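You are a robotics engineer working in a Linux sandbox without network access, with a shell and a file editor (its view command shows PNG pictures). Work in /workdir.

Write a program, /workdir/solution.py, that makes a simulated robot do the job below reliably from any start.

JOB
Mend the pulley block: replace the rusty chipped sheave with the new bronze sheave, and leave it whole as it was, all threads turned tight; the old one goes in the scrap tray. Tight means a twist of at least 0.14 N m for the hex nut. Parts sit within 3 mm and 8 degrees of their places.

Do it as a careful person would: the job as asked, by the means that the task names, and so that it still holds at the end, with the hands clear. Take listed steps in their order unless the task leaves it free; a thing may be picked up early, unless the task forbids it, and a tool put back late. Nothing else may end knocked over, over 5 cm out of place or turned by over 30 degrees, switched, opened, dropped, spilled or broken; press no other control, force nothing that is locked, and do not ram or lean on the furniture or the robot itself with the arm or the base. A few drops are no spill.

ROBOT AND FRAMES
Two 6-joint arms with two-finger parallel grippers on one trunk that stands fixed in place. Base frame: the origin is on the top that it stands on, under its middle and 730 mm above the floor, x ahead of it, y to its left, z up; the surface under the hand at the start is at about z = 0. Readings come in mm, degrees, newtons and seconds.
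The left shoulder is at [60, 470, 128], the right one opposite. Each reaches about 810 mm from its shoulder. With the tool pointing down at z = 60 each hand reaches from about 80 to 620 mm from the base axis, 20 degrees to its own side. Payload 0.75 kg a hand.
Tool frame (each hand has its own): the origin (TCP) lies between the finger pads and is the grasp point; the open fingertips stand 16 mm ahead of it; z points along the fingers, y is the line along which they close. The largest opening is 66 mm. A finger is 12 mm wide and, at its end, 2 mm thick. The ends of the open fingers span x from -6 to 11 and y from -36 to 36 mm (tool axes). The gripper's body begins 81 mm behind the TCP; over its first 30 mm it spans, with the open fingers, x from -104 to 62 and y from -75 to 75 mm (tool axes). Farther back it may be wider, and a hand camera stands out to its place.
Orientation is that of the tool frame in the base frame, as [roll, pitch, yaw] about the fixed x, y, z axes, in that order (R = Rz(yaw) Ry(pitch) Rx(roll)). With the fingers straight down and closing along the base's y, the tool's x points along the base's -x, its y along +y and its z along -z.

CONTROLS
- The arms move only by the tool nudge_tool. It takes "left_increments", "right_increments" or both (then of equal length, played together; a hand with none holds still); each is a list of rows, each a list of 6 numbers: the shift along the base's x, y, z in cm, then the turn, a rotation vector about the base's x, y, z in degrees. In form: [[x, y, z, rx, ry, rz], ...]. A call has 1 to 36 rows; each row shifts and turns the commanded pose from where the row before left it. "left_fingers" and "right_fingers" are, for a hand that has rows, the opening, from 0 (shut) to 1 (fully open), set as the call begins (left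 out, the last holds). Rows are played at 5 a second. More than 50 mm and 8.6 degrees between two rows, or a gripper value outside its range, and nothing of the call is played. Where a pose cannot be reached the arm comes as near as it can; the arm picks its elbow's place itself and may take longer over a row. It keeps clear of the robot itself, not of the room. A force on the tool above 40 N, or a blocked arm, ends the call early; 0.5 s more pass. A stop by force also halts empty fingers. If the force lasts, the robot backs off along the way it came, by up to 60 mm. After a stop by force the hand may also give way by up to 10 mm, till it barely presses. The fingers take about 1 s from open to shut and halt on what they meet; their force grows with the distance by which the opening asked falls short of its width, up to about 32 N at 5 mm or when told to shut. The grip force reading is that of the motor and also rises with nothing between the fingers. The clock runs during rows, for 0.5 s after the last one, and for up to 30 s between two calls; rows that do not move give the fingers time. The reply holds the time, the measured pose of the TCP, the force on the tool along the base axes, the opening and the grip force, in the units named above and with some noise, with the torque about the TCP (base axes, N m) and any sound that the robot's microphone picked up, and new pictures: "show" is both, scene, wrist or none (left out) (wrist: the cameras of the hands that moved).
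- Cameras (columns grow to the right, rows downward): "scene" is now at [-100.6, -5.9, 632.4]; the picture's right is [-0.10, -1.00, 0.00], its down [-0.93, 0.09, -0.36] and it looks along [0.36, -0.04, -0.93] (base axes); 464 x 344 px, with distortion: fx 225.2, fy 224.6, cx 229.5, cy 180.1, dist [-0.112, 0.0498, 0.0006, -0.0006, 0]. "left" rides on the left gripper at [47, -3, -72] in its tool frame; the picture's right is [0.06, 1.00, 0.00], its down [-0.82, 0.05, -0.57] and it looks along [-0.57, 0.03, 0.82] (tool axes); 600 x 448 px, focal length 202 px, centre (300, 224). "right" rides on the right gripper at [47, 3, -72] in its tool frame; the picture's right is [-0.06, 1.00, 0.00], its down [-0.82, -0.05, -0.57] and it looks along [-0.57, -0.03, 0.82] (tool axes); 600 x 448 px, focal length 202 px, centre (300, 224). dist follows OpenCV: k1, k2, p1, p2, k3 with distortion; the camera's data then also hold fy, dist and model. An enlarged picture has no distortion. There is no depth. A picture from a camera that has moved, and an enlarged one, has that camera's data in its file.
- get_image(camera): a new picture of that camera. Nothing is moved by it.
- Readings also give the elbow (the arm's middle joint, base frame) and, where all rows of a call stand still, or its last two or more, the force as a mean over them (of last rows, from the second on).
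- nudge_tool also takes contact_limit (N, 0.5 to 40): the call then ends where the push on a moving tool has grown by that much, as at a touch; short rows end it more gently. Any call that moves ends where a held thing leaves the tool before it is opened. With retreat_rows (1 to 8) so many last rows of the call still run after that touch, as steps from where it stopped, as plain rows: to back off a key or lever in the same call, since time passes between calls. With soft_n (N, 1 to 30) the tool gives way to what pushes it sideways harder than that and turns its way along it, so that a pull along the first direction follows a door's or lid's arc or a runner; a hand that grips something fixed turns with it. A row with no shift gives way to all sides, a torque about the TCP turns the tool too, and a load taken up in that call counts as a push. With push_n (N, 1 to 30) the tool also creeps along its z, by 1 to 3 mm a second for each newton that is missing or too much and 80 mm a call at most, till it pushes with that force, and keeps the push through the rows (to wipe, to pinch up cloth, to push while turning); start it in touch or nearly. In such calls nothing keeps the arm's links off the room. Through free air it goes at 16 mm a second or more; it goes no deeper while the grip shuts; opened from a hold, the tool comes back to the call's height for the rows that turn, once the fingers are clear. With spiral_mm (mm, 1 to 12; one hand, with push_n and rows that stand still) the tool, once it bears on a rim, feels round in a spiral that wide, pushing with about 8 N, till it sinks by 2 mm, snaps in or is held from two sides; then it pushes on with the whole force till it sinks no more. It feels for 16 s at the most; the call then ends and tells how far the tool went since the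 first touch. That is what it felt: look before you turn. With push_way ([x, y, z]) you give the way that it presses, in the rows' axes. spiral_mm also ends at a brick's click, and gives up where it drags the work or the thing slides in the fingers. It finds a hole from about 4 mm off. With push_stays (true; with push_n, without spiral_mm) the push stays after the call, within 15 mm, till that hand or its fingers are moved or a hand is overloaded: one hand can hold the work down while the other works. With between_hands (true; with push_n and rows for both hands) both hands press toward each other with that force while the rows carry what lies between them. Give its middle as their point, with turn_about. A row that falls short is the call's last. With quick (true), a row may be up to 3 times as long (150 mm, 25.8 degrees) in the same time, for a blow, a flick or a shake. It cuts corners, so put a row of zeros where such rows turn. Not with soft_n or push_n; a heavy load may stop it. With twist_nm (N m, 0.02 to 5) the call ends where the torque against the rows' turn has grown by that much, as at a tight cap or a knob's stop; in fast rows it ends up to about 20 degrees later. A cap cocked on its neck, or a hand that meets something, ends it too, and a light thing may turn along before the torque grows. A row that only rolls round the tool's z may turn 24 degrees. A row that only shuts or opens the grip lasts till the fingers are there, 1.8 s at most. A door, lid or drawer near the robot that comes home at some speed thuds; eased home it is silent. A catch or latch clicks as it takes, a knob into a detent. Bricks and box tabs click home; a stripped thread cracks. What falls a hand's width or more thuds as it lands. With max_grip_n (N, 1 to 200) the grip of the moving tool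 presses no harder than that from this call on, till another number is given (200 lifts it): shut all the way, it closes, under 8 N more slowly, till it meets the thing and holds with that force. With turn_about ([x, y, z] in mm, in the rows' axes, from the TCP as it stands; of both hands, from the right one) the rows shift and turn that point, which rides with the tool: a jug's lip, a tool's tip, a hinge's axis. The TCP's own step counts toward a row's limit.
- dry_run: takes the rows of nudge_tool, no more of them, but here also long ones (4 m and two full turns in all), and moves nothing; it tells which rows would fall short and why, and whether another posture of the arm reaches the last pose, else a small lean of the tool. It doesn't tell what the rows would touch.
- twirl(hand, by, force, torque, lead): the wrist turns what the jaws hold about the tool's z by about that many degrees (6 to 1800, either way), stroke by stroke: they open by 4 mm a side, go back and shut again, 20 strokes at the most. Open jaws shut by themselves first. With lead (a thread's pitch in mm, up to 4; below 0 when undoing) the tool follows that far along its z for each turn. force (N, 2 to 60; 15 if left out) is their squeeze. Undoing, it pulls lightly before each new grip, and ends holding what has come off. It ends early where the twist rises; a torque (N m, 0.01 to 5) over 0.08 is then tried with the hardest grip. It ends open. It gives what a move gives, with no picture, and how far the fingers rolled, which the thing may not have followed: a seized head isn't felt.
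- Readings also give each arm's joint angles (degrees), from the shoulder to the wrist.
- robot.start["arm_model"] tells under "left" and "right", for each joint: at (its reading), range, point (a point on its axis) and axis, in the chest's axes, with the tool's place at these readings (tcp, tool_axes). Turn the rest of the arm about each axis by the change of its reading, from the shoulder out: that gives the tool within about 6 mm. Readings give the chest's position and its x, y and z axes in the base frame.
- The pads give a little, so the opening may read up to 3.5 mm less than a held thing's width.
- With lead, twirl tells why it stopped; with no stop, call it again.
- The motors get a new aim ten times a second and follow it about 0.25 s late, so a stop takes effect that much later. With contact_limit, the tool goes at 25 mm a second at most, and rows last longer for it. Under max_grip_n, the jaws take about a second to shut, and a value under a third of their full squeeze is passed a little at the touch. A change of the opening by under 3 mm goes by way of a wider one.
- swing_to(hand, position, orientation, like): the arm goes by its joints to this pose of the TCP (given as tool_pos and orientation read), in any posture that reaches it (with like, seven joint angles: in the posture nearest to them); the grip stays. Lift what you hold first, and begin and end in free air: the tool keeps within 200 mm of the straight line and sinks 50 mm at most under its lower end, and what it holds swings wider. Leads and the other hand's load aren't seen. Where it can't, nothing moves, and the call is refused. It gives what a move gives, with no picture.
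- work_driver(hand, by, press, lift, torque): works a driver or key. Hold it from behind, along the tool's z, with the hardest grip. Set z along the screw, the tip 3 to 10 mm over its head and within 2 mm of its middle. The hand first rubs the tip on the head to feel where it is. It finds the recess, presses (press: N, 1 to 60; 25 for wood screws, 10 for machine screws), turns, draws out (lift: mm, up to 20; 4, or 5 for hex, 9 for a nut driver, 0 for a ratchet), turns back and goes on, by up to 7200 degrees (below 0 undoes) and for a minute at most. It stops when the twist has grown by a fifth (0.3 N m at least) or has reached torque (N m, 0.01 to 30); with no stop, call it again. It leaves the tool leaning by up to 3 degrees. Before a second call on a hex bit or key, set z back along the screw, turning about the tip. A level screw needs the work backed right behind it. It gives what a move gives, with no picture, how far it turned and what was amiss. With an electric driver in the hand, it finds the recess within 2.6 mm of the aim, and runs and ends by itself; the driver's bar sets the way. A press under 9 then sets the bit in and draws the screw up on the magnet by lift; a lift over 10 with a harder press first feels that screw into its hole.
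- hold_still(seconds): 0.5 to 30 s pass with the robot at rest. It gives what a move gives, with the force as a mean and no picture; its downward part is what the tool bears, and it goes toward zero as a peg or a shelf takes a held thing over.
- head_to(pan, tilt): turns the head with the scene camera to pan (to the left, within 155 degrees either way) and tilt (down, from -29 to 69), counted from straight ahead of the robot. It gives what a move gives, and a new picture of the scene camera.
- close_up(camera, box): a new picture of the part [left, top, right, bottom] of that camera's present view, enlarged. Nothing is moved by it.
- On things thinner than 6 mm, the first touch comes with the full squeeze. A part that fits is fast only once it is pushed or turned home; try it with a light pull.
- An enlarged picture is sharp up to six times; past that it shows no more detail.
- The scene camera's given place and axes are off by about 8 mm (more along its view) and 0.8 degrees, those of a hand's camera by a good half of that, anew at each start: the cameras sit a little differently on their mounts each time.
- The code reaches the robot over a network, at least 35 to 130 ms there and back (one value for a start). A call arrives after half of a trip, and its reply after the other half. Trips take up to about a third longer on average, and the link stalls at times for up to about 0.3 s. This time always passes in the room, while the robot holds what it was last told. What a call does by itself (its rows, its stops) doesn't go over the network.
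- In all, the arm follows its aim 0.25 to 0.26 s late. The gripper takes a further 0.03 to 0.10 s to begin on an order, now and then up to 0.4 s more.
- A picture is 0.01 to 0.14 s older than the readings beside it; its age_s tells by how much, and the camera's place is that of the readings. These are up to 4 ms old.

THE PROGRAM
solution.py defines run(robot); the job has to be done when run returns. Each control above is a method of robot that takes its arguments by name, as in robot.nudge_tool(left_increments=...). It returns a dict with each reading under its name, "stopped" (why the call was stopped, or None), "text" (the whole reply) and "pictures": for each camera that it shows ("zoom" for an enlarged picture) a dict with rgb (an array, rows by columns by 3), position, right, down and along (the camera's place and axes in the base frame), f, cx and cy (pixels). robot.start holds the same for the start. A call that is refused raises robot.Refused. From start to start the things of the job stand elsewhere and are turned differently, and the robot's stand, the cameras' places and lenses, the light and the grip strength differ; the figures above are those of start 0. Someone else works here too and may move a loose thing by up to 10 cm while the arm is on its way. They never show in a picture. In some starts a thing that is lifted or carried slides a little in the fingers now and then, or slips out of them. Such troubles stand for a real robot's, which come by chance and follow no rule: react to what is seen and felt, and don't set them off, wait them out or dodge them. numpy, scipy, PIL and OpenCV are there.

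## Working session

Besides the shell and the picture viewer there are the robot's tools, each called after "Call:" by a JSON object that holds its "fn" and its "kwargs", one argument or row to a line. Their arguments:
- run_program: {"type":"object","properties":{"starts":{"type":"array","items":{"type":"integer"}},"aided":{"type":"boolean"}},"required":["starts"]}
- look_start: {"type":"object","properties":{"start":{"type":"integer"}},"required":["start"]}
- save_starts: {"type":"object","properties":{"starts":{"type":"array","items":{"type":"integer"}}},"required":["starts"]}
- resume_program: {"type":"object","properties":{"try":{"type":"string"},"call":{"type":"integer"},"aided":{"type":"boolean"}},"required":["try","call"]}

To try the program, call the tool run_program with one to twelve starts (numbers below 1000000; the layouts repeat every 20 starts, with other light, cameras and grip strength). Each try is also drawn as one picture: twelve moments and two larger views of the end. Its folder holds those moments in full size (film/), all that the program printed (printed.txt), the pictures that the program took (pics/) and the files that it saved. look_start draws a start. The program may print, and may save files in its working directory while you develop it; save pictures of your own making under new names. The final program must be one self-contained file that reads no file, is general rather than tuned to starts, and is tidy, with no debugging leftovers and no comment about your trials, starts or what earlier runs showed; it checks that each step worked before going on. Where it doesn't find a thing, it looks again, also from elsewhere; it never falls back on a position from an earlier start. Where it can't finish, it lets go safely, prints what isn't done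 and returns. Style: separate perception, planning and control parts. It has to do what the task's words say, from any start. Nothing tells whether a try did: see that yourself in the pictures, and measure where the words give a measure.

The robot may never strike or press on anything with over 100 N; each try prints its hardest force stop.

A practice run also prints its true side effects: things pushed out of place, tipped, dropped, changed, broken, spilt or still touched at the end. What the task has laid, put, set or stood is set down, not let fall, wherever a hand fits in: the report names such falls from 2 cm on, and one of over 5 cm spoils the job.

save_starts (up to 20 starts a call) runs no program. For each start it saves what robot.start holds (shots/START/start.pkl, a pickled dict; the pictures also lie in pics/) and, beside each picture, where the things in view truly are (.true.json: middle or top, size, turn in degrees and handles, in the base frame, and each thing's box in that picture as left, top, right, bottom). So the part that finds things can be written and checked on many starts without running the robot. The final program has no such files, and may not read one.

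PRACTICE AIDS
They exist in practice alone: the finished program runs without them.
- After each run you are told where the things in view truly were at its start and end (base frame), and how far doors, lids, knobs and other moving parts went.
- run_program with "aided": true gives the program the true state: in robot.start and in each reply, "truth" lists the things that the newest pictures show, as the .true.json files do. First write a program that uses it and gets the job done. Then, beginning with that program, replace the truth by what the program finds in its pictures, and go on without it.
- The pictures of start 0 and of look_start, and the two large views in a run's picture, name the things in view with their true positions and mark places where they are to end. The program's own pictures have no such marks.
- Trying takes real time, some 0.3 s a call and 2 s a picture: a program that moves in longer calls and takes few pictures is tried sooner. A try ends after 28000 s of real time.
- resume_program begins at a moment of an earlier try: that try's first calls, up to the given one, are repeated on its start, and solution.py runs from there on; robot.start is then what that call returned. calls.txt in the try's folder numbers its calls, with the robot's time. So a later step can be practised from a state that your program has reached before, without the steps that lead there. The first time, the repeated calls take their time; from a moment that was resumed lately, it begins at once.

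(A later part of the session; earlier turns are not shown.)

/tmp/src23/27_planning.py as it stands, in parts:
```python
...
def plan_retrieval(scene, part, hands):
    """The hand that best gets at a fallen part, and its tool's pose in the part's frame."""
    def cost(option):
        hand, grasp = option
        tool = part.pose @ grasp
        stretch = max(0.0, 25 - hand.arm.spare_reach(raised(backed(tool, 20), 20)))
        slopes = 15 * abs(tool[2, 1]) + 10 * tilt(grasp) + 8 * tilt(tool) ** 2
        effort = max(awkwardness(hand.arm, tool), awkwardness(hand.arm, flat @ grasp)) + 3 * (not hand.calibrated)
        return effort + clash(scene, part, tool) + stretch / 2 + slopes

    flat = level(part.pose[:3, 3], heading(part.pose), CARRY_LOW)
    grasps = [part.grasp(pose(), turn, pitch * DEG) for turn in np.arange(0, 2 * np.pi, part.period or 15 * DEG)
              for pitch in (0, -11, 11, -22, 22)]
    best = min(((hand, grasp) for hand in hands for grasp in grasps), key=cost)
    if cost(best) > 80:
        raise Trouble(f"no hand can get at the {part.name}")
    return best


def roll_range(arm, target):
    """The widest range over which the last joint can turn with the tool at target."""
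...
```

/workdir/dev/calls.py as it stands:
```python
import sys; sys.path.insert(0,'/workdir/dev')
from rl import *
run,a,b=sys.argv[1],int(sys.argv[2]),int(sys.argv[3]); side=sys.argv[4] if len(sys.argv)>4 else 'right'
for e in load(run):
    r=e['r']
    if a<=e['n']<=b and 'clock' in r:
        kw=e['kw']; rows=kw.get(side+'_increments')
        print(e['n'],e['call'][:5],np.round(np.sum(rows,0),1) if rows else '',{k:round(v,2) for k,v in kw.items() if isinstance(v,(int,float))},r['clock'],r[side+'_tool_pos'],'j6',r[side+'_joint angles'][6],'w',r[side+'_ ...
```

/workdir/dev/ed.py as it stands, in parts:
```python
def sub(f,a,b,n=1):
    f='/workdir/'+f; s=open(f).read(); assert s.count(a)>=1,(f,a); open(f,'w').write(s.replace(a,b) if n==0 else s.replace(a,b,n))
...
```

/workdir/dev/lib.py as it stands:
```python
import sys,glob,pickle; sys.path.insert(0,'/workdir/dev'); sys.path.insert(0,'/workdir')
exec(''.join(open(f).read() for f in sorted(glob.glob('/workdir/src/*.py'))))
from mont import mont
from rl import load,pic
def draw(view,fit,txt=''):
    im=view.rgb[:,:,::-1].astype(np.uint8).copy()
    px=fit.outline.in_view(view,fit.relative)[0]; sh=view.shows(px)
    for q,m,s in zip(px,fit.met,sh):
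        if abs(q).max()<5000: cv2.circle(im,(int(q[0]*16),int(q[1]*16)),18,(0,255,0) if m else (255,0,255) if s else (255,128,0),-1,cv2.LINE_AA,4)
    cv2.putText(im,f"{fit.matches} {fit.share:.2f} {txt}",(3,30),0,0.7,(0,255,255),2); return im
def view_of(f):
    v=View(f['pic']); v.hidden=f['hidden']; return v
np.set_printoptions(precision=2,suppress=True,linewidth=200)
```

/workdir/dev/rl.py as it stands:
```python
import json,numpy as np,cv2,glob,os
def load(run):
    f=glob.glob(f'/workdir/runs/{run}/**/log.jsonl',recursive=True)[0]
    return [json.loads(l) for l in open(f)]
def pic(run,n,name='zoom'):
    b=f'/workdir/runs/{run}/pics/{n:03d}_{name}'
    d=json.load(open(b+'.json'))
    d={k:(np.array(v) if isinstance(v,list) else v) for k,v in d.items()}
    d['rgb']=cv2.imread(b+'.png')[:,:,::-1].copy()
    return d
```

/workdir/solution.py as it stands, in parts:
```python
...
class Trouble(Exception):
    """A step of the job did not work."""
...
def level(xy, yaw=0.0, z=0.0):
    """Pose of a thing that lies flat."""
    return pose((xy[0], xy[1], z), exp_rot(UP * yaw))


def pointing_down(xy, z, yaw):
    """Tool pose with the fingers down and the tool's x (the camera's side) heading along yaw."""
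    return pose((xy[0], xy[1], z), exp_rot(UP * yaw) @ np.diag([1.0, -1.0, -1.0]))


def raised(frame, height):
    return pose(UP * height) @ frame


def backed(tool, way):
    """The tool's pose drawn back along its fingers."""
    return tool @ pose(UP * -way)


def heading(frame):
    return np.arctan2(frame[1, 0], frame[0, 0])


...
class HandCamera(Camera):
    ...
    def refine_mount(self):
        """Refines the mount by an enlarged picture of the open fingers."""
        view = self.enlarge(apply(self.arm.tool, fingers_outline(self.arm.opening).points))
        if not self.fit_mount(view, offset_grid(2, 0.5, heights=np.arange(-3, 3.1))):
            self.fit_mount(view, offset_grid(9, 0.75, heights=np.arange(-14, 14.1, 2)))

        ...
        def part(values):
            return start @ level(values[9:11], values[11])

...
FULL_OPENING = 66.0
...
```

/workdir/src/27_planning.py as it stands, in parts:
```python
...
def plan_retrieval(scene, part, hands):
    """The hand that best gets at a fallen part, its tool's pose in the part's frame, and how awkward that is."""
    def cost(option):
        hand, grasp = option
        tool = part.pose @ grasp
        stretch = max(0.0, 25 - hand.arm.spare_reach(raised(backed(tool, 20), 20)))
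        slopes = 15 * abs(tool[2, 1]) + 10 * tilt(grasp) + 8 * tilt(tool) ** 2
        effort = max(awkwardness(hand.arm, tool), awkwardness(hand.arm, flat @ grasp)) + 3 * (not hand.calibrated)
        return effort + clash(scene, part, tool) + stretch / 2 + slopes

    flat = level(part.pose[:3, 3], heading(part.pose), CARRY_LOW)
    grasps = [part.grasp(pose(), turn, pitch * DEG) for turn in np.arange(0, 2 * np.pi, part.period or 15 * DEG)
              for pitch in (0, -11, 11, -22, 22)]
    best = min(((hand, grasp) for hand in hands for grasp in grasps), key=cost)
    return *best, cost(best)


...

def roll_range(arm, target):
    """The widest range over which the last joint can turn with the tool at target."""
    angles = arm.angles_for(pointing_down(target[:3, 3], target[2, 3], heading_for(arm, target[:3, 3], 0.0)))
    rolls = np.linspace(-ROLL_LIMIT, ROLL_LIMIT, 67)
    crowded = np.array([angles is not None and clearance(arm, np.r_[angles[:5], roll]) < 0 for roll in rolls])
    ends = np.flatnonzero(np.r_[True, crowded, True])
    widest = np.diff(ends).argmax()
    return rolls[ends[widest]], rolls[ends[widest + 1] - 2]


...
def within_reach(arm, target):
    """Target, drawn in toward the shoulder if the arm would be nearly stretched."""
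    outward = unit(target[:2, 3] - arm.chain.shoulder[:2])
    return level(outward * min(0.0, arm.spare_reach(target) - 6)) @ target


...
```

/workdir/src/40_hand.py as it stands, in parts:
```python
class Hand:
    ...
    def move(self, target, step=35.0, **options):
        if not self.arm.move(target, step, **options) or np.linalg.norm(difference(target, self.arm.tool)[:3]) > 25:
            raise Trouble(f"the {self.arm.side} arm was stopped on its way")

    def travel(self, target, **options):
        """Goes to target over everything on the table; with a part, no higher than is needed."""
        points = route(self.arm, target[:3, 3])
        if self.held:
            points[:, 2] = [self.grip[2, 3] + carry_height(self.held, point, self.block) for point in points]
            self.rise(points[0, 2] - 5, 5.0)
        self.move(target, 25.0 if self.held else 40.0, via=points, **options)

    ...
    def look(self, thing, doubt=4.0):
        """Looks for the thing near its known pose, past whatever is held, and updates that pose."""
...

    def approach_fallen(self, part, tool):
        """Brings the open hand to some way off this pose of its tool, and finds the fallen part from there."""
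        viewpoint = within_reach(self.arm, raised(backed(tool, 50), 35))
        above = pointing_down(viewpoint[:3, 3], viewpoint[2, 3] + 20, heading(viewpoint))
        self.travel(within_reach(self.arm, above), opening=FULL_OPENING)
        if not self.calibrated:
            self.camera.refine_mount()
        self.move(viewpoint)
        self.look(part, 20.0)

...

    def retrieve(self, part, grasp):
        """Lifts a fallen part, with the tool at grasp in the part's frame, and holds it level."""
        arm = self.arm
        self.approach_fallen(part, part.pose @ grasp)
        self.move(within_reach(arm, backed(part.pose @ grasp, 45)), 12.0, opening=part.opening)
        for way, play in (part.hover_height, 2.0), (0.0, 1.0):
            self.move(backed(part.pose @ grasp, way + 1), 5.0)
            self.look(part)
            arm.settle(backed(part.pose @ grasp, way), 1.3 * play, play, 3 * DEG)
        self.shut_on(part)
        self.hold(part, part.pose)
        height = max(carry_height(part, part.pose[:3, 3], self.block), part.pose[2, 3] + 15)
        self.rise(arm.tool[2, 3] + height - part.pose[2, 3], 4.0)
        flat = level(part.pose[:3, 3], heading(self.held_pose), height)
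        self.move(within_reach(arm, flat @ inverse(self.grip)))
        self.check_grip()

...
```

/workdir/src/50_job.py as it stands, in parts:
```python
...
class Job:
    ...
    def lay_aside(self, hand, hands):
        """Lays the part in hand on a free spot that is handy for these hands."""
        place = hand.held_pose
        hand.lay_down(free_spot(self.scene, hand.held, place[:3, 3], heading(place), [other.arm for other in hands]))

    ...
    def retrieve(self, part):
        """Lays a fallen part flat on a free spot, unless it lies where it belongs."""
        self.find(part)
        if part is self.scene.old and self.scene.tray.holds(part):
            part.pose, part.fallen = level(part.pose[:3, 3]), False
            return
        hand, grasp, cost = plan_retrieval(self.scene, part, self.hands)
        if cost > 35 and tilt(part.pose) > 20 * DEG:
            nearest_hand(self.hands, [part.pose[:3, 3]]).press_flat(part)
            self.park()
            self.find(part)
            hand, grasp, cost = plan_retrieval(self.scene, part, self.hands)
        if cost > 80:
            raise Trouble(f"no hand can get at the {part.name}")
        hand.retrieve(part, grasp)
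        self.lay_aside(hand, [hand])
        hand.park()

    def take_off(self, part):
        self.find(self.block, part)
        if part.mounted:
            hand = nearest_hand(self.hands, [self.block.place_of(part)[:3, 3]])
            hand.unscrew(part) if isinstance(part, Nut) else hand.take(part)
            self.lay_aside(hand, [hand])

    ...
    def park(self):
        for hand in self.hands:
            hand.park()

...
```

```bash
cd /workdir && cat dev/exR.py | cut -c1-200; cat dev/exD.py; cat /tmp/t12.py
```

```text
# development only: resumes from an earlier try
def run(robot):
    st=dict(robot.start); st.setdefault('arm_model',{'left': {'at': [54.9, 33.42, 0.0, 42.91, 0.0, 104.52, 54.84], 'range': [[-175.0, 175.0], [-104.0, 70.0], [0.0, 0.0], [2.0, 178.0], [-175.0, 175.0],
    robot.nudge_tool(left_increments=[STILL],right_increments=[STILL],left_fingers=1.0,right_fingers=1.0)
    pics={}
    for c in ('scene','left','right'):
        r=robot.get_image(camera=c); pics.update(r['pictures'])
    r=robot.hold_still(seconds=0.5); st.update(r); st['pictures']=pics; robot.start=st
    j=Job(robot); s=j.scene
    s.block.pose=level((413,-63),83*DEG); s.tray.pose=level((192,-123),97*DEG); s.old.mounted=False; s.old.pose=level((189,-123)); s.new.mounted=True; s.cheek.pose=level((411,-55),85*DEG); s.cheek.los
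    j.run()

# development only: lets parts fall during carries, to practise the recovery
_rng=np.random.default_rng()
_travel=Hand.travel; _nudge=Arm.nudge; _DROP=[False]; _COUNT={}
def _drop_travel(self,target,**k):
    p=self.held
    _DROP[0]=bool(p is not None and p.weight and _COUNT.get(_STEP[0],0)<2 and _rng.random()<0.75)
    try: _travel(self,target,**k)
    finally: _DROP[0]=False
def _drop_nudge(self,rows,**k):
    if not _DROP[0] or len(rows)<6: return _nudge(self,rows,**k)
    _DROP[0]=False; _COUNT[_STEP[0]]=_COUNT.get(_STEP[0],0)+1
    n=len(rows); i=int(np.clip(_rng.choice([_rng.integers(0,4),n-_rng.integers(2,7),_rng.integers(0,n)],p=[.1,.8,.1] if 'put on' in _STEP[0] else [.45,.45,.1] if 'tray' in _STEP[0] else [.9,0,.1]),0,n-1))
    if i: _nudge(self,rows[:i],**k)
    _nudge(self,list(rows[i:i+5]),opening=min(66,self.opening+8))
    print("DROP",_ROBOT[0]._n,i,n)
    r=dict(_nudge(self,[STILL],opening=0)); r['stopped']='test'; return r
Hand.travel=_drop_travel; Arm.nudge=_drop_nudge
_steps=Job.steps
Job.steps=lambda self:_steps(self)[:6]
import sys; sys.path.insert(0,'/workdir/dev')
from lib import *
import os
ims=[]
for d in sorted(glob.glob('/workdir/runs/028*'))[:12]:
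    run=os.path.basename(d); n=sorted(int(os.path.basename(x).split('_')[0]) for x in glob.glob(d+'/pics/*_scene.png'))[1]
    t=TableMap(View(pic(run,n,'scene')),0.0)
    ims.append(cv2.applyColorMap(np.clip(t.past_leaflet*1+128+40*np.sign(t.past_leaflet),0,255).astype(np.uint8),cv2.COLORMAP_JET)[::-1,::-1].copy())
    if run.endswith('68'): T=t
mont(ims,'/workdir/v/m.png',6,200,136)
run='029_start68'; L=load(run); st=dict(L[0]['r']); st['pictures']={p:pic(run,0,p) for p in L[0]['pics']}
class R: start=st; Refused=ValueError
j=Job(R); s=j.scene; s.table=T; s.block.pose=level((413,-63),83*DEG); s.cheek.lose(); s.new.mounted=True; s.old.mounted=False
for a in 45,30,20,0:
    s.cheek.pose=level((413,-68),83*DEG,47)@pose(rotation=exp_rot((a*DEG,0,0)))
    h,g,c=plan_retrieval(s,s.cheek,j.hands); print(a,s.cheek.pose[:3,2],h.arm.side,tilt(g)/DEG,c,clash(s,s.cheek,s.cheek.pose@g))
    if a==45: print(plan_pressing(h.arm,s.cheek))
```

```bash
cd /workdir && sed -i 's/if cost > 35 and tilt(part.pose) > 20 \* DEG:/if cost > 28 and tilt(part.pose) > 20 * DEG:/' src/50_job.py && ./mk.sh dev/exR.py
```

```text
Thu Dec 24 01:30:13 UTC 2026
```

Call:
{"fn": "resume_program", "kwargs": {
  "try": "029_start68",
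  "call": 363,
  "aided": true
}}

```text
start 68: the program ran to its end; ended at 1390 s after 146 calls; force stops 0; side effects: none; picture: runs/031_start68/film.png
truly, at the start (base frame, mm): hook block middle [406.0, -119.0, 26.0], turned -99.0 degrees; new bronze sheave middle [301.0, 128.0, 10.0], turned -165.0 degrees; upper cheek middle [411.0, -72.0, 35.0], turned -99.0 degrees; hex nut middle [404.0, -118.0, 44.0], turned -99.0 degrees; rusty chipped sheave middle [411.0, -72.0, 17.0], turned -99.0 degrees; scrap top [184.0, -128.0, 4.0], turned -84.0 degrees; spanner middle [221.0, 39.0, 4.0], turned -5.0 degrees; scrap tray middle [184.0, -128.0, 13.0], turned -84.0 degrees; pulley block leaflet middle [631.0, -243.0, 133.0], turned -76.0 degrees
truly, at the end (base frame, mm): hook block middle [406.0, -117.0, 26.0], turned -97.0 degrees; new bronze sheave middle [410.0, -70.0, 17.0], turned -171.0 degrees; upper cheek middle [410.0, -70.0, 35.0], turned -97.0 degrees; hex nut middle [324.0, -55.0, 3.0], turned 48.0 degrees; hex nut middle [315.0, -118.0, 3.0], turned 105.0 degrees; rusty chipped sheave middle [181.0, -128.0, 14.0], turned -39.0 degrees; scrap top [184.0, -128.0, 4.0], turned -84.0 degrees; spanner middle [221.0, 39.0, 4.0], turned -5.0 degrees; scrap tray middle [184.0, -128.0, 13.0], turned -84.0 degrees; pulley block leaflet middle [634.0, -242.0, 133.0], turned -76.0 degrees
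The pulley block is mended.
```

```bash
cd /workdir && cat runs/031_start68/out.txt | cut -c1-200 | head -80; tail -c 600 dev/exR.py
```

```text
   [5] fit <lambda> n=139 share=0.95
   [5] fit <lambda> n=145 share=0.99
STEP put on the upper cheek 556.0
   [9] fit cheek_outline n=80 share=0.25
   [9] fit cheek_outline n=78 share=0.24
   [9] fit cheek_outline n=79 share=0.24
   [9] fit cheek_outline n=76 share=0.23
   [9] fit cheek_outline n=111 share=0.34
   [9] fit cheek_outline n=113 share=0.35
   [9] fit cheek_outline n=111 share=0.29
   [9] fit cheek_outline n=111 share=0.29
   [9] fit cheek_outline n=115 share=0.30
   [9] fit cheek_outline n=109 share=0.29
   [9] fit cheek_outline n=100 share=0.30
   [9] fit cheek_outline n=103 share=0.30
   [9] fit cheek_outline n=73 share=0.22
   [9] fit cheek_outline n=72 share=0.22
   [9] fit cheek_outline n=86 share=0.26
   [9] fit cheek_outline n=83 share=0.26
   [10] fit cheek_outline n=91 share=0.25
   [10] fit cheek_outline n=83 share=0.23
   [10] fit cheek_outline n=96 share=0.26
   [10] fit cheek_outline n=84 share=0.23
   [10] fit cheek_outline n=102 share=0.28
   [10] fit cheek_outline n=119 share=0.33
   [10] fit cheek_outline n=76 share=0.23
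   [10] fit cheek_outline n=80 share=0.25
   [10] fit cheek_outline n=106 share=0.29
   [10] fit cheek_outline n=106 share=0.29
   [10] fit cheek_outline n=61 share=0.19
   [10] fit cheek_outline n=62 share=0.19
   [10] fit cheek_outline n=71 share=0.21
   [10] fit cheek_outline n=80 share=0.24
   [10] fit cheek_outline n=63 share=0.19
   [10] fit cheek_outline n=60 share=0.18
   [11] fit cheek_outline n=81 share=0.25
   [11] fit cheek_outline n=79 share=0.24
   [11] fit cheek_outline n=90 share=0.28
   [11] fit cheek_outline n=88 share=0.27
   [11] fit cheek_outline n=77 share=0.24
   [11] fit cheek_outline n=65 share=0.20
   [11] fit cheek_outline n=103 share=0.32
   [11] fit cheek_outline n=107 share=0.33
   [11] fit cheek_outline n=99 share=0.29
   [11] fit cheek_outline n=91 share=0.27
   [11] fit cheek_outline n=84 share=0.22
   [11] fit cheek_outline n=79 share=0.21
   [11] fit cheek_outline n=94 share=0.29
   [11] fit cheek_outline n=91 share=0.27
   [11] fit cheek_outline n=75 share=0.23
   [11] fit cheek_outline n=78 share=0.24
   [12] fit cheek_outline n=79 share=0.24
   [12] fit cheek_outline n=82 share=0.25
   [12] fit cheek_outline n=69 share=0.21
   [12] fit cheek_outline n=77 share=0.24
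   [12] fit cheek_outline n=119 share=0.37
   [12] fit cheek_outline n=118 share=0.36
   [12] fit cheek_outline n=108 share=0.29
   [12] fit cheek_outline n=101 share=0.27
   [12] fit cheek_outline n=121 share=0.37
   [12] fit cheek_outline n=102 share=0.30
   [12] fit cheek_outline n=109 share=0.32
   [12] fit cheek_outline n=103 share=0.30
   [12] fit cheek_outline n=70 share=0.22
   [12] fit cheek_outline n=75 share=0.23
   [12] fit cheek_outline n=119 share=0.37
   [12] fit cheek_outline n=98 share=0.30
   [13] fit cheek_outline n=66 share=0.20
   [13] fit cheek_outline n=63 share=0.19
   [13] fit cheek_outline n=66 share=0.20
   [13] fit cheek_outline n=72 share=0.22
   [13] fit cheek_outline n=64 share=0.19
   [13] fit cheek_outline n=60 share=0.18
   [13] fit cheek_outline n=65 share=0.20
   [13] fit cheek_outline n=68 share=0.21
   [13] fit cheek_outline n=71 share=0.21
   [13] fit cheek_outline n=69 share=0.21
   [13] fit cheek_outline n=71 share=0.21
   [13] fit cheek_outline n=71 share=0.21
   [13] fit cheek_outline n=59 share=0.16
ers=1.0,right_fingers=1.0)
    pics={}
    for c in ('scene','left','right'):
        r=robot.get_image(camera=c); pics.update(r['pictures'])
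    r=robot.hold_still(seconds=0.5); st.update(r); st['pictures']=pics; robot.start=st
    j=Job(robot); s=j.scene
    s.block.pose=level((413,-63),83*DEG); s.tray.pose=level((192,-123),97*DEG); s.old.mounted=False; s.old.pose=level((189,-123)); s.new.mounted=True; s.cheek.pose=level((411,-55),85*DEG); s.cheek.lose(); [(n.lose(),setattr(n,'pose',level(p))) for n,p in zip(s.nuts,((328,-48),(319,-111)))]; st6=j.steps()[5:6]; j.steps=lambda:st6
    j.run()
```

View /workdir/runs/031_start68/film.png

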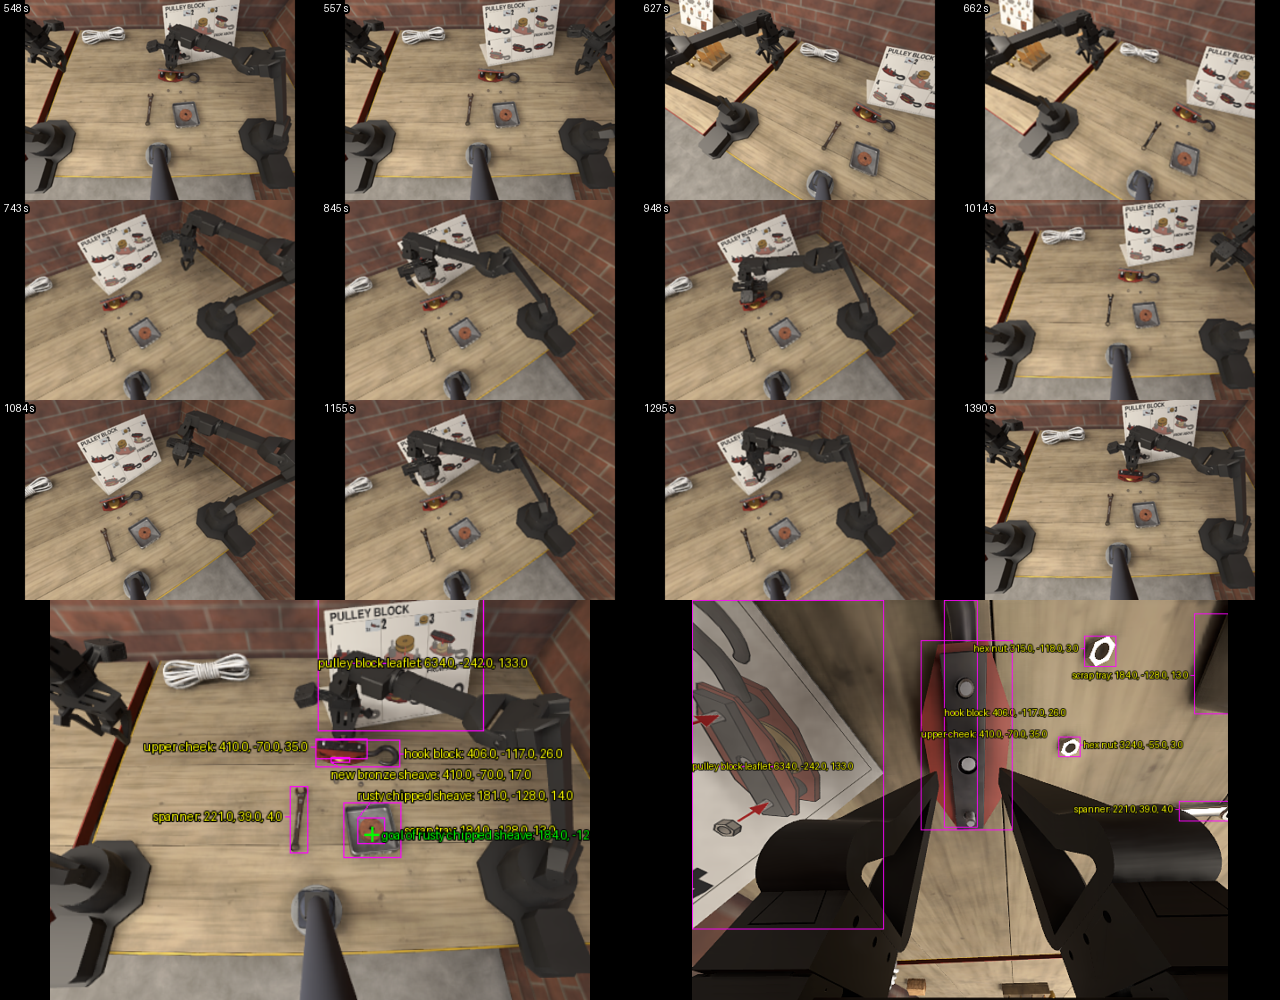

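```bash
cd /workdir && grep -v " fit " runs/031_start68/out.txt | cut -c1-220 | head -60; python3 dev/calls.py 031_start68 20 110 right | cut -c1-220
```

```text
STEP put on the upper cheek 556.0
   [28] survey [('upper cheek', (411.0, -55.0, 85))] missing ['upper cheek']
   [29] r move to [411. -55. 170.] err [ 1.  -0.2  5.8] [ 0.1 -0.4 -0.3] F [-10.1 -11.9  -6.2] w 66.1 
   [37] r move to [ 300. -390.  220.] err [0.7 1.6 1.4] [ 0.3 -0.5  0.2] F [1.  1.6 0.9] w 66.1 
   [38] r move to [397.8 -77.1 167. ] err [ 2.6 -2.2  1.8] [ 0.1  0.  -0.1] F [-9.1 -9.4 -5.3] w 66.1 
   [40] r move to [397.8 -77.1 147. ] err [ 1.8  0.6 -1.1] [ 0.2 -0.2 -0.1] F [3.  4.  0.6] w 66.1 
   [41] look upper cheek at [417.6 -76. ] 84.6 moved [-1.3  1.4] 0.4 tool z 145.8 tilt 0.3 dz -2.7 dlean [ 1.6 -1.3]
   [42] r move to [409.6 -75.7 108.2] err [-1.1  0.4 -1.9] [-0.3  0.2  0.1] F [-4.  -5.  -3.4] w 66.1 
   [43] look upper cheek at [415.8 -74.5] 85.0 moved [-1.8  1.5] 0.4 tool z 106.2 tilt 0.4 dz 0.1 dlean [-0.4  1.4]
   [45] r move to [408.4 -74.3  93.5] err [-0.4  0.5 -0.1] [-0.  0. -0.] F [ 0.9  1.4 -0.5] w 1.7 
   [46] r move to [394.7 -74.   59.3] err [-1.4  1.7 10.5] [ 1.  -0.7  0.3] F [-0.9  1.   4.2] w 1.4 
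   [49] r move to [391.9 -71.7  80. ] err [ 0.1 -0.   3.4] [ 0.2 -0.2 -0. ] F [5.2 6.4 3.2] w 29.7 
   [50] r move to [ 300. -390.  220.] err [-0.7 -0.9  0. ] [ 0.  -0.4  0.2] F [1.7 0.5 1. ] w 29.4 
   [71] survey [('upper cheek', (416.0, -75.0, 85))] missing ['upper cheek']
   [72] r move to [415.8 -74.5 170. ] err [-4.1  2.1  4.9] [ 0.3 -0.1 -0.2] F [-10.  -11.9  -6.7] w 65.5 
   [80] r move to [ 300. -390.  220.] err [ 2.5  0.5 -1.5] [-0.2  0.3  0. ] F [5.7 2.2 3.9] w 65.5 
RETRIEVE [80] right upper cheek at [420. -78.  46.] tilt 43 pitch 22 tool 46 clash 11 spare 28 awk 2.4 cal False
   [82] r move to [ 459.3 -112.3  152.2] err [ 0.6 -0.3  0.6] [ 0.1 -0.2  0.1] F [8.9 8.  4.8] w 65.5 
   [84] r move to [ 459.3 -112.3  132.2] err [ 0.4  0.3 -2.8] [-0.2  0.2 -0.1] F [9.7 4.6 2.1] w 65.5 
   [85] look upper cheek at [412.8 -76. ] 82.9 moved [-7.2  1.8] 0.8 tool z 129.4 tilt 46.3 dz -11.7 dlean [-0.6  0.2]
   [86] r move to [ 453.3 -104.2   82.3] err [-0.8  0.6  0. ] [0.  0.  0.1] F [6.8 3.4 1.3] w 39.5 
   [87] r move to [434.6 -91.2  60.4] err [-0.1 -0.2 -1. ] [-0.2 -0.2  0.1] F [ 9.4  6.  -0.6] w 39.5 
   [88] look upper cheek at [410.1 -73.1] 83.9 moved [-2.7  2.9] 1.1 tool z 59.3 tilt 45.8 dz 1.7 dlean [-0.1 -0.8]
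   [89] r trim err [-3.3 -1.3 -6.5] [-0.3  1.1 -0.1] dq [ 0.63 -0.05  1.07 -0.03 -0.22 -0.53] sag [-0.2 -0.3  0.2  0.2  0.1 -0.1]
   [90] r trim err [-1.6 -1.1 -3.3] [-0.4  0.6 -0.1] dq [ 0.01 -0.01 -0.8  -0.25  0.31  0.32] sag [-0.2 -0.3 -0.2  0.3  0.2 -0.1]
   [91] r trim err [-0.3 -0.5  0.5] [-0.   0.2  0.2] dq [-0.   -0.01 -0.81 -0.    0.4  -0.1 ] sag [-0.2 -0.3 -0.1  0.3  0.1 -0. ]
   [92] r move to [424.5 -82.8  53.6] err [2.3 0.  3.2] [ 0.4 -0.5 -0.3] F [-0.9 -0.4 -1.5] w 39.5 
   [93] look upper cheek at [410.5 -73. ] 83.8 moved [0.5 0.1] -0.1 tool z 56.8 tilt 45.2 dz 0.8 dlean [0.3 0. ]
   [94] r trim err [-1.1 -0.4 -1.2] [ 0.3  0.3 -0.2] dq [ 0.04 -0.11  1.44  0.51 -0.56 -0.5 ] sag [-0.2 -0.1 -0.4  0.2  0.2  0.1]
   [95] r trim err [ 0.5 -1.2 -0. ] [ 1.   0.3 -0.3] dq [-0.3  -0.01  0.    0.47  0.02 -0.5 ] sag [-0.1 -0.1 -0.4  0.3  0.2  0.2]
   [97] r move to [424.7 -83.5  80.6] err [ 1.  -0.2  2.8] [-0.2 -0.5 -0. ] F [-4.2 -3.4 -5.2] w 23.8 
   [98] r move to [409.7 -82.8  86.1] err [1.3 0.6 5.6] [ 0.4 -0.2 -0.3] F [ 4.6  3.6 -3. ] w 23.8 
   [99] grip upper cheek [ 0.5 -0.1 24.8] lean [22.4  0.3] changed [ 0.2 -0.1  0.4] [ 0.7 -0.1  0.6]
RETRIEVED
   [100] r move to [ 302.8 -290.1   62.6] err [1.4 0.3 3.9] [ 0.3 -0.3 -0. ] F [ 0.4 -1.6 -3.3] w 23.8 
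   [101] grip upper cheek [ 0.7 -0.1 24.8] lean [22.8  0.4] changed [0.2 0.  0.1] [ 0.1 -0.4  0. ]
   [102] r move to [ 302.8 -290.4   27.5] err [ 0.8 -0.6  0.8] [-0.1 -0.1 -0.1] F [-5.  -1.3 -4.5] w 23.8 
   [103] sink True 10.3 went 9.1 [-2.4 -1.  -3.2]
   [104] sink True 4.5 went 1.0 [-4.9 -1.6 -1.5]
   [107] r move to [ 301.1 -290.3   80. ] err [-0.3  1.4 -0.4] [0.1 0.1 0. ] F [ 2.9  1.1 -0.4] w 35.8 
   [107] let_go upper cheek [ 301.45 -280.31   -4.4 ] True
   [108] r move to [ 300. -390.  220.] err [-2.6  1.6 -2.3] [ 0.4 -0.   0. ] F [-4.5 -1.6 -6.4] w 35.8 
   [111] survey [('pulley block', (413.0, -63.0, 83)), ('upper cheek', (313.0, -270.0, 79))] missing []
   [112] r move to [412.8 -62.6  93. ] err [-1.1  0.3 -0.6] [-0.1 -0.  -0.1] F [-6.7 -8.5 -3.9] w 65.8 
   [114] look pulley block at [405.8 -61.8] 84.5 moved [-7.   0.8] 1.2 tool z 95.7 tilt 3.7
   [115] r move to [424.2 -94.2  93. ] err [ 0.   2.  -3.3] [0.1 0.3 0.1] F [4.7 6.2 1.3] w 65.8 
   [116] look pulley block at [405.8 -61.8] 84.5 moved [-0.   0.1] -0.1 tool z 89.5 tilt 0.2
   [117] r move to [380.5 -89.   93. ] err [-0.2  0.7 -0.3] [ 0.   0.1 -0.1] F [0.7 1.5 0. ] w 65.8 
   [118] look pulley block at [405.6 -61.6] 84.4 moved [-0.3  0.2] -0.0 tool z 92.4 tilt 0.2
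   [119] r move to [387.2 -29.2  93. ] err [-0.1 -0.1  0.2] [0.  0.1 0.1] F [-3.7 -4.2 -1.5] w 65.8 
   [120] look pulley block at [406.5 -61.1] 84.5 moved [0.9 0.5] 0.1 tool z 93.4 tilt 0.1
   [121] r move to [431.8 -33.9  93. ] err [-0.2  0.2  2.4] [ 0.1 -0.1  0.1] F [-5.8 -6.9 -2.2] w 65.8 
   [122] look pulley block at [406.5 -62.2] 84.6 moved [ 0. -1.] 0.1 tool z 95.2 tilt 0.1
   [122] calibrated right on pulley block [-0.11 -0.06 -0.33  3.57 -0.56  0.39] [ 6.45 -1.1   0.22]
   [123] r move to [ 312.5 -270.3   88. ] err [-0.   0.9  3.1] [-0.1  0.  -0.2] F [2.1 1.7 0. ] w 65.8 
   [124] look upper cheek at [ 311.4 -273.4] 79.6 moved [-1.1 -3. ] 0.3 tool z 89.9 tilt 0.4
   [125] r move to [ 313.  -267.4   35. ] err [-0.4 -0.2 -0.3] [-0.   0.1  0.3] F [1.4 0.2 0.5] w 39.8 
   [126] look upper cheek at [ 312.9 -270.8] 79.5 moved [ 0.4 -0.5] -0.0 tool z 35.1 tilt 0.1
   [127] r move to [ 313.4 -267.9   22.6] err [ 0.7 -0.1 -1.7] [-0.1  0.1 -0. ] F [ 3.5  2.  -2.6] w 39.8 
   [128] look upper cheek at [ 313.2 -270.9] 79.6 moved [ 0.3 -0.1] 0.0 tool z 21.0 tilt 0.1
22 head_  {'pan': -30, 'tilt': 55} 697.9 [296.5, -408.0, 224.0] j6 -35.7 w 66.1 0.0 F [0.8, -0.5, 0.2] M [0.01, -0.02, -0.02]
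29 nudge [ 11.3  35.2  -4.    2.3   2.6 126.6] {'right_fingers': 1.0} 769.7 [411.9, -55.3, 175.8] j6 -130.1 w 66.1 0.0 F [-10.1, -11.9, -6.2] M [0.17, -0.07, -0.03]
37 nudge [-11.1 -33.4   3.7  -0.    1.  -31.5] {} 930.8 [300.7, -388.4, 221.3] j6 -130.0 w 66.1 0.1 F [1.0, 1.6, 0.9] M [0.09, -0.16, 0.0]
38 nudge [ 9.8 31.2 -4.2  0.8 -0.1 10.5] {'right_fingers': 1.0} 934.3 [400.4, -79.2, 168.8] j6 -110.1 w 66.1 0.1 F [-9.1, -9.4, -5.3] M [0.12, -0.2, 0.01]
40 nudge [-0.1  0.1 -2.1 -0.  -0.   0. ] {} 936.0 [399.5, -76.5, 145.8] j6 -109.7 w 66.1 0.0 F [3.0, 4.0, 0.6] M [0.05, -0.11, 0.03]
42 nudge [ 1.2  0.2 -3.8 -0.1  0.1 -1.4] {} 940.6 [408.4, -75.4, 106.2] j6 -109.2 w 66.1 0.1 F [-4.0, -5.0, -3.4] M [0.17, -0.07, -0.03]
44 nudge [0. 0. 0. 0. 0. 0.] {'right_fingers': 0.03} 942.5 [408.9, -75.1, 106.8] j6 -109.3 w 1.7 0.0 F [-3.0, -4.3, -2.3] M [0.1, -0.02, 0.01]
45 nudge [-0.   0.1 -1.4  0.1 -0.1  0.8] {} 944.3 [407.9, -73.9, 93.4] j6 -109.8 w 1.7 0.0 F [0.9, 1.4, -0.5] M [0.04, 0.02, 0.0]
46 nudge [-1.3  0.1 -3.5  0.   0.1  0. ] {} 948.5 [393.2, -72.3, 69.8] j6 -108.9 w 1.4 0.1 F [-0.9, 1.0, 4.2] M [-0.18, 0.06, 0.01]
47 nudge [-0.2  0.1  1.1  1.  -0.7  0.3] {} 949.2 [392.7, -72.2, 69.1] j6 -108.8 w 1.4 0.0 F [8.9, 10.1, 4.2] M [-0.17, 0.13, 0.05]
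48 nudge [0. 0. 0. 0. 0. 0.] {'right_fingers': 0.45} 950.4 [391.9, -71.7, 69.6] j6 -108.9 w 29.4 0.0 F [4.1, 3.3, 0.7] M [0.07, -0.07, -0.01]
49 nudge [-0.2  0.   1.   0.1  0.1  0.1] {} 951.8 [392.0, -71.7, 83.4] j6 -108.9 w 29.7 0.4 F [5.2, 6.4, 3.2] M [-0.28, 0.13, 0.04]
50 nudge [ -9.4 -32.   12.8  -1.2   1.8 -31.6] {} 954.8 [299.3, -390.9, 220.0] j6 -109.1 w 29.4 0.0 F [1.7, 0.5, 1.0] M [-0.01, 0.11, 0.04]
51 head_  {'pan': 0, 'tilt': 62} 956.1 [299.3, -390.8, 220.0] j6 -109.1 w 29.4 0.1 F [2.0, -0.4, 0.3] M [0.01, 0.07, 0.04]
58 head_  {'pan': 30, 'tilt': 55} 1026.3 [299.2, -390.8, 220.0] j6 -109.1 w 29.4 0.1 F [0.7, -0.1, 0.0] M [0.0, 0.0, 0.03]
65 head_  {'pan': -30, 'tilt': 55} 1083.8 [299.2, -390.8, 220.1] j6 -109.0 w 29.4 0.1 F [0.2, 0.7, 0.0] M [-0.02, 0.0, 0.01]
72 nudge [11.6 31.5 -3.8  0.3 -0.6 52.6] {'right_fingers': 1.0} 1155.1 [411.7, -72.5, 174.9] j6 -131.3 w 65.5 0.0 F [-10.0, -11.9, -6.7] M [0.2, -0.12, -0.03]
80 nudge [-11.5 -31.6   3.7  -0.3   1.  -30.2] {} 1286.3 [302.5, -389.6, 218.5] j6 -131.3 w 65.5 0.1 F [5.7, 2.2, 3.9] M [-0.13, 0.21, 0.0]
81 nudge [  14.8   25.6   -5.8    2.     2.3 -242.2] {'right_fingers': 1.0} 1294.6 [445.8, -135.0, 157.3] j6 133.2 w 65.5 0.0 F [-10.9, -10.4, -4.2] M [0.16, -0.17, 0.01]
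82 nudge [  1.2   2.1   0.4   1.1  -0.5 -20.7] {'right_fingers': 1.0} 1296.2 [459.9, -112.6, 152.9] j6 154.9 w 65.5 0.0 F [8.9, 8.0, 4.8] M [-0.19, 0.16, -0.01]
84 nudge [ 0.   0.1 -2.1 28.6 36.   5.4] {} 1298.8 [459.7, -112.1, 129.4] j6 147.3 w 65.5 0.0 F [9.7, 4.6, 2.1] M [-0.04, 0.14, 0.11]
86 nudge [-0.5  0.9 -4.9 -0.5  0.1  0.8] {'right_fingers': 0.61} 1302.4 [452.4, -103.7, 82.3] j6 141.0 w 39.5 0.1 F [6.8, 3.4, 1.3] M [-0.04, -0.12, 0.0]
87 nudge [-1.8  1.3 -2.2  0.   0.  -0.1] {} 1304.9 [434.5, -91.4, 59.3] j6 137.9 w 39.5 0.0 F [9.4, 6.0, -0.6] M [-0.1, 0.05, 0.09]
89 nudge [-0.3  0.4  0.2  0.2 -0.4  1. ] {} 1307.1 [427.8, -88.8, 55.1] j6 137.4 w 39.5 0.0 F [0.9, 0.9, -2.7] M [0.06, -0.08, -0.1]
90 nudge [ 0.1 -0.   0.2 -0.1 -0.3  0.1] {} 1308.9 [429.5, -88.5, 58.3] j6 137.7 w 39.5 0.0 F [-0.6, -0.1, -2.9] M [-0.05, -0.09, -0.07]
91 nudge [ 0.1  0.   0.2  0.2 -0.3  0.1] {} 1310.6 [430.8, -87.9, 62.1] j6 137.6 w 39.5 0.0 F [5.6, 3.8, -1.4] M [-0.06, 0.18, 0.13]
92 nudge [-0.6  0.5 -0.8  0.1 -0.1 -0.2] {} 1312.6 [426.8, -82.8, 56.8] j6 136.7 w 39.5 0.1 F [-0.9, -0.4, -1.5] M [0.05, -0.16, -0.08]
94 nudge [-0.1  0.  -0.1  0.5  0.4 -0.2] {} 1314.7 [423.2, -82.9, 52.4] j6 136.2 w 39.5 0.2 F [13.8, 8.3, -0.5] M [-0.11, 0.14, 0.16]
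95 nudge [ 0.  -0.   0.1  0.5  0.2 -0.2] {} 1316.4 [424.8, -83.8, 53.6] j6 135.7 w 39.5 0.1 F [7.2, 4.6, -1.4] M [-0.02, -0.08, 0.01]
96 nudge [0. 0. 0. 0. 0. 0.] {'right_fingers': 0.0} 1317.4 [424.6, -83.6, 54.0] j6 135.7 w 23.8 32.8 F [4.8, 2.8, -0.6] M [0.0, 0.06, 0.02]
97 nudge [-0.  -0.   3.2  0.5 -0.5  0.1] {} 1320.0 [425.6, -83.8, 83.4] j6 138.5 w 23.8 33.0 F [-4.2, -3.4, -5.2] M [-0.03, -0.16, -0.14]
98 nudge [ -1.4   0.3   0.8  -1.6 -42.5  -1.6] {} 1322.5 [411.0, -82.2, 91.7] j6 128.9 w 23.8 33.1 F [4.6, 3.6, -3.0] M [-0.11, 0.17, 0.06]
100 nudge [-10.6 -20.8  -4.   -1.2  -0.5  -0.3] {} 1326.1 [304.3, -289.8, 66.5] j6 99.2 w 23.8 33.1 F [0.4, -1.6, -3.3] M [-0.05, 0.24, 0.1]
102 nudge [-0.  -0.  -3.7  0.2  0.  -0. ] {} 1328.2 [303.6, -291.0, 28.3] j6 91.7 w 23.8 32.8 F [-5.0, -1.3, -4.5] M [-0.02, -0.18, -0.09]
103 nudge [-0.3 -0.2 -1.  -0.9  1.8 -0.1] {} 1330.8 [300.6, -290.9, 19.2] j6 92.0 w 23.8 33.2 F [-2.4, -1.0, -3.2] M [-0.02, -0.04, 0.07]
104 nudge [-0.1  0.1 -0.3 -0.3  0.5  0. ] {} 1332.7 [300.9, -290.4, 18.2] j6 92.0 w 23.8 33.1 F [-4.9, -1.6, -1.5] M [-0.05, -0.32, -0.09]
105 nudge [ 0.   0.   0.2  0.1 -0.3  0. ] {} 1333.5 [301.0, -290.3, 18.2] j6 92.2 w 23.8 33.0 F [1.8, -0.8, -2.3] M [-0.06, 0.1, 0.15]
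106 nudge [0. 0. 0. 0. 0. 0.] {'right_fingers': 0.54} 1334.4 [301.1, -290.3, 18.3] j6 92.2 w 35.8 0.0 F [-1.0, -0.5, -0.8] M [-0.02, -0.15, -0.02]
107 nudge [-0.   0.   6.2  0.1  0.  -0.1] {} 1336.8 [300.8, -288.9, 79.5] j6 103.3 w 35.8 0.0 F [2.9, 1.1, -0.4] M [0.01, 0.03, 0.01]
108 nudge [ -0.3 -10.   13.9 -22.9  -1.   10.8] {} 1339.2 [297.5, -388.4, 217.7] j6 103.5 w 35.8 0.1 F [-4.5, -1.6, -6.4] M [0.04, -0.23, -0.04]
109 head_  {'pan': 0, 'tilt': 62} 1340.6 [297.8, -388.3, 218.2] j6 103.5 w 35.8 0.0 F [-5.1, -1.0, -4.0] M [0.01, -0.22, -0.03]
```

```bash
cd /workdir && cat dev/ed.py && PYTHONPATH=$PYTHONPATH:dev python3 - <<'EOF'
import re
def rw(f,fn):
    s=open(f).read(); t=fn(s); assert s!=t,f; open(f,'w').write(t)
def between(s,a,b,new=''):
    i=s.index(a); j=s.index(b,i); return s[:i]+new+s[j:]
rw('src/23_things.py',lambda s:re.sub(r'    edge_height = .*\n','',s))
rw('src/27_planning.py',lambda s:between(s,'    return *best, cost(best)\n','def roll_range','''    if cost(best) > 80:
        raise Trouble(f"no hand can get at the {part.name}")
    return best


''').replace("""The hand that best gets at a fallen part, its tool's pose in the part's frame, and how awkward that is.""","""The hand that best gets at a fallen part, and its tool's pose in the part's frame."""))
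rw('src/40_hand.py',lambda s:between(s,'    def approach_fallen','        self.move(within_reach(arm, backed(part.pose @ grasp, 45))','''    def retrieve(self, part, grasp):
        """Lifts a fallen part, with the tool at grasp in the part's frame, and holds it level."""
        arm = self.arm
        viewpoint = within_reach(arm, raised(backed(part.pose @ grasp, 50), 35))
        self.travel(within_reach(arm, pointing_down(viewpoint[:3, 3], viewpoint[2, 3] + 20, heading(viewpoint))),
                    opening=FULL_OPENING)
        if not self.calibrated:
            self.camera.refine_mount()
        self.move(viewpoint)
        self.look(part, 20.0)
'''))
rw('src/50_job.py',lambda s:between(s,'            return\n        hand, grasp, cost','    def take_off','''        else:
            hand, grasp = plan_retrieval(self.scene, part, self.hands)
            hand.retrieve(part, grasp)
            self.lay_aside(hand, [hand])
            hand.park()

'''))
EOF
diff -r /tmp/src23 src | grep -c . ; diff /tmp/src23/40_hand.py src/40_hand.py; diff /tmp/src23/50_job.py src/50_job.py; diff /tmp/src23/27_planning.py src/27_planning.py; cat src/*.py > solution.py; python3 dev/lint.py
```

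```text
def sub(f,a,b,n=1):
    f='/workdir/'+f; s=open(f).read(); assert s.count(a)>=1,(f,a); open(f,'w').write(s.replace(a,b) if n==0 else s.replace(a,b,n))
def cut(f,a,b,new):
    f='/workdir/'+f; s=open(f).read(); i=s.index(a); j=s.index(b,i+1) if b else len(s); open(f,'w').write(s[:i]+new+s[j:])
137
51c51
<             places.insert(0, np.clip(thing.pose[:2, 3], (170, -250), (330, 250)))
---
>             places.insert(0, np.clip(thing.pose[:2, 3], (170, -250), (420, 250)))
247,253c247,252
<         for doubt in 30.0, 10.0:
<             self.carry(place(turn))
<             self.check_grip()
<             seen, found = self.camera.examine(tray, tray.pose, doubt, 15 * DEG, self.held.hull(self.held_pose))
<             if seen < 0.6:
<                 raise Trouble(f"the {tray.name} is not where it was")
<             tray.pose = level(found[:2, 3], heading(tray.pose))
---
>         self.carry(place(turn))
>         self.check_grip()
>         seen, found = self.camera.examine(tray, tray.pose, 20.0, 10 * DEG, self.held.hull(self.held_pose))
>         if seen < 0.6 or distance(found[:3, 3], tray.pose[:3, 3]) > 30:
>             raise Trouble(f"the {tray.name} is not where it was")
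>         tray.pose = level((found[:2, 3] + tray.pose[:2, 3]) / 2, heading(tray.pose))  # both cameras count alike
29c29,32
<             if not any(hand.search(thing) for hand in self.hands):
---
>             hands = self.hands
>             if thing.pose is not None:
>                 hands = sorted(hands, key=lambda hand: distance(hand.arm.chain.shoulder, thing.pose[:3, 3]))
>             if not any(hand.search(thing) for hand in hands):
10a11
> LEAFLET_SLOPE = 2.7
56,57c57,59
<     points = apply(tool, fingers + body)
<     depth = max(0.0, -5 * points[:, 2].min())
---
>     points = apply(tool, fingers + body + [(x, y, -125) for x in (0, 95) for y in (-40, 40)])
>     in_leaflet = scene.table.at(scene.table.past_leaflet, points) + 25 - points[:, 2] / LEAFLET_SLOPE
>     depth = max(0.0, -5 * points[:, 2].min(), in_leaflet.max())
102,103c104,105
<     outward = target[:2, 3] - arm.chain.shoulder[:2]
<     return level(outward / np.linalg.norm(outward) * min(0.0, arm.spare_reach(target) - 6)) @ target
---
>     outward = unit(target[:2, 3] - arm.chain.shoulder[:2])
>     return level(outward * min(0.0, arm.spare_reach(target) - 6)) @ target
unused local attitudes yaws
unused local attitudes pitches
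unused local roll_range angles
unknown attrs ['Refused', 'jac']
never used []
long lines 0
constructed ['take off the first nut', 'take off the second nut', 'take off the upper cheek', 'put the rusty sheave in the scrap tray', 'put on the bronze sheave', 'put on the upper cheek', 'screw the first nut tight', 'screw the second nut tight', 'look over the finished work']
```

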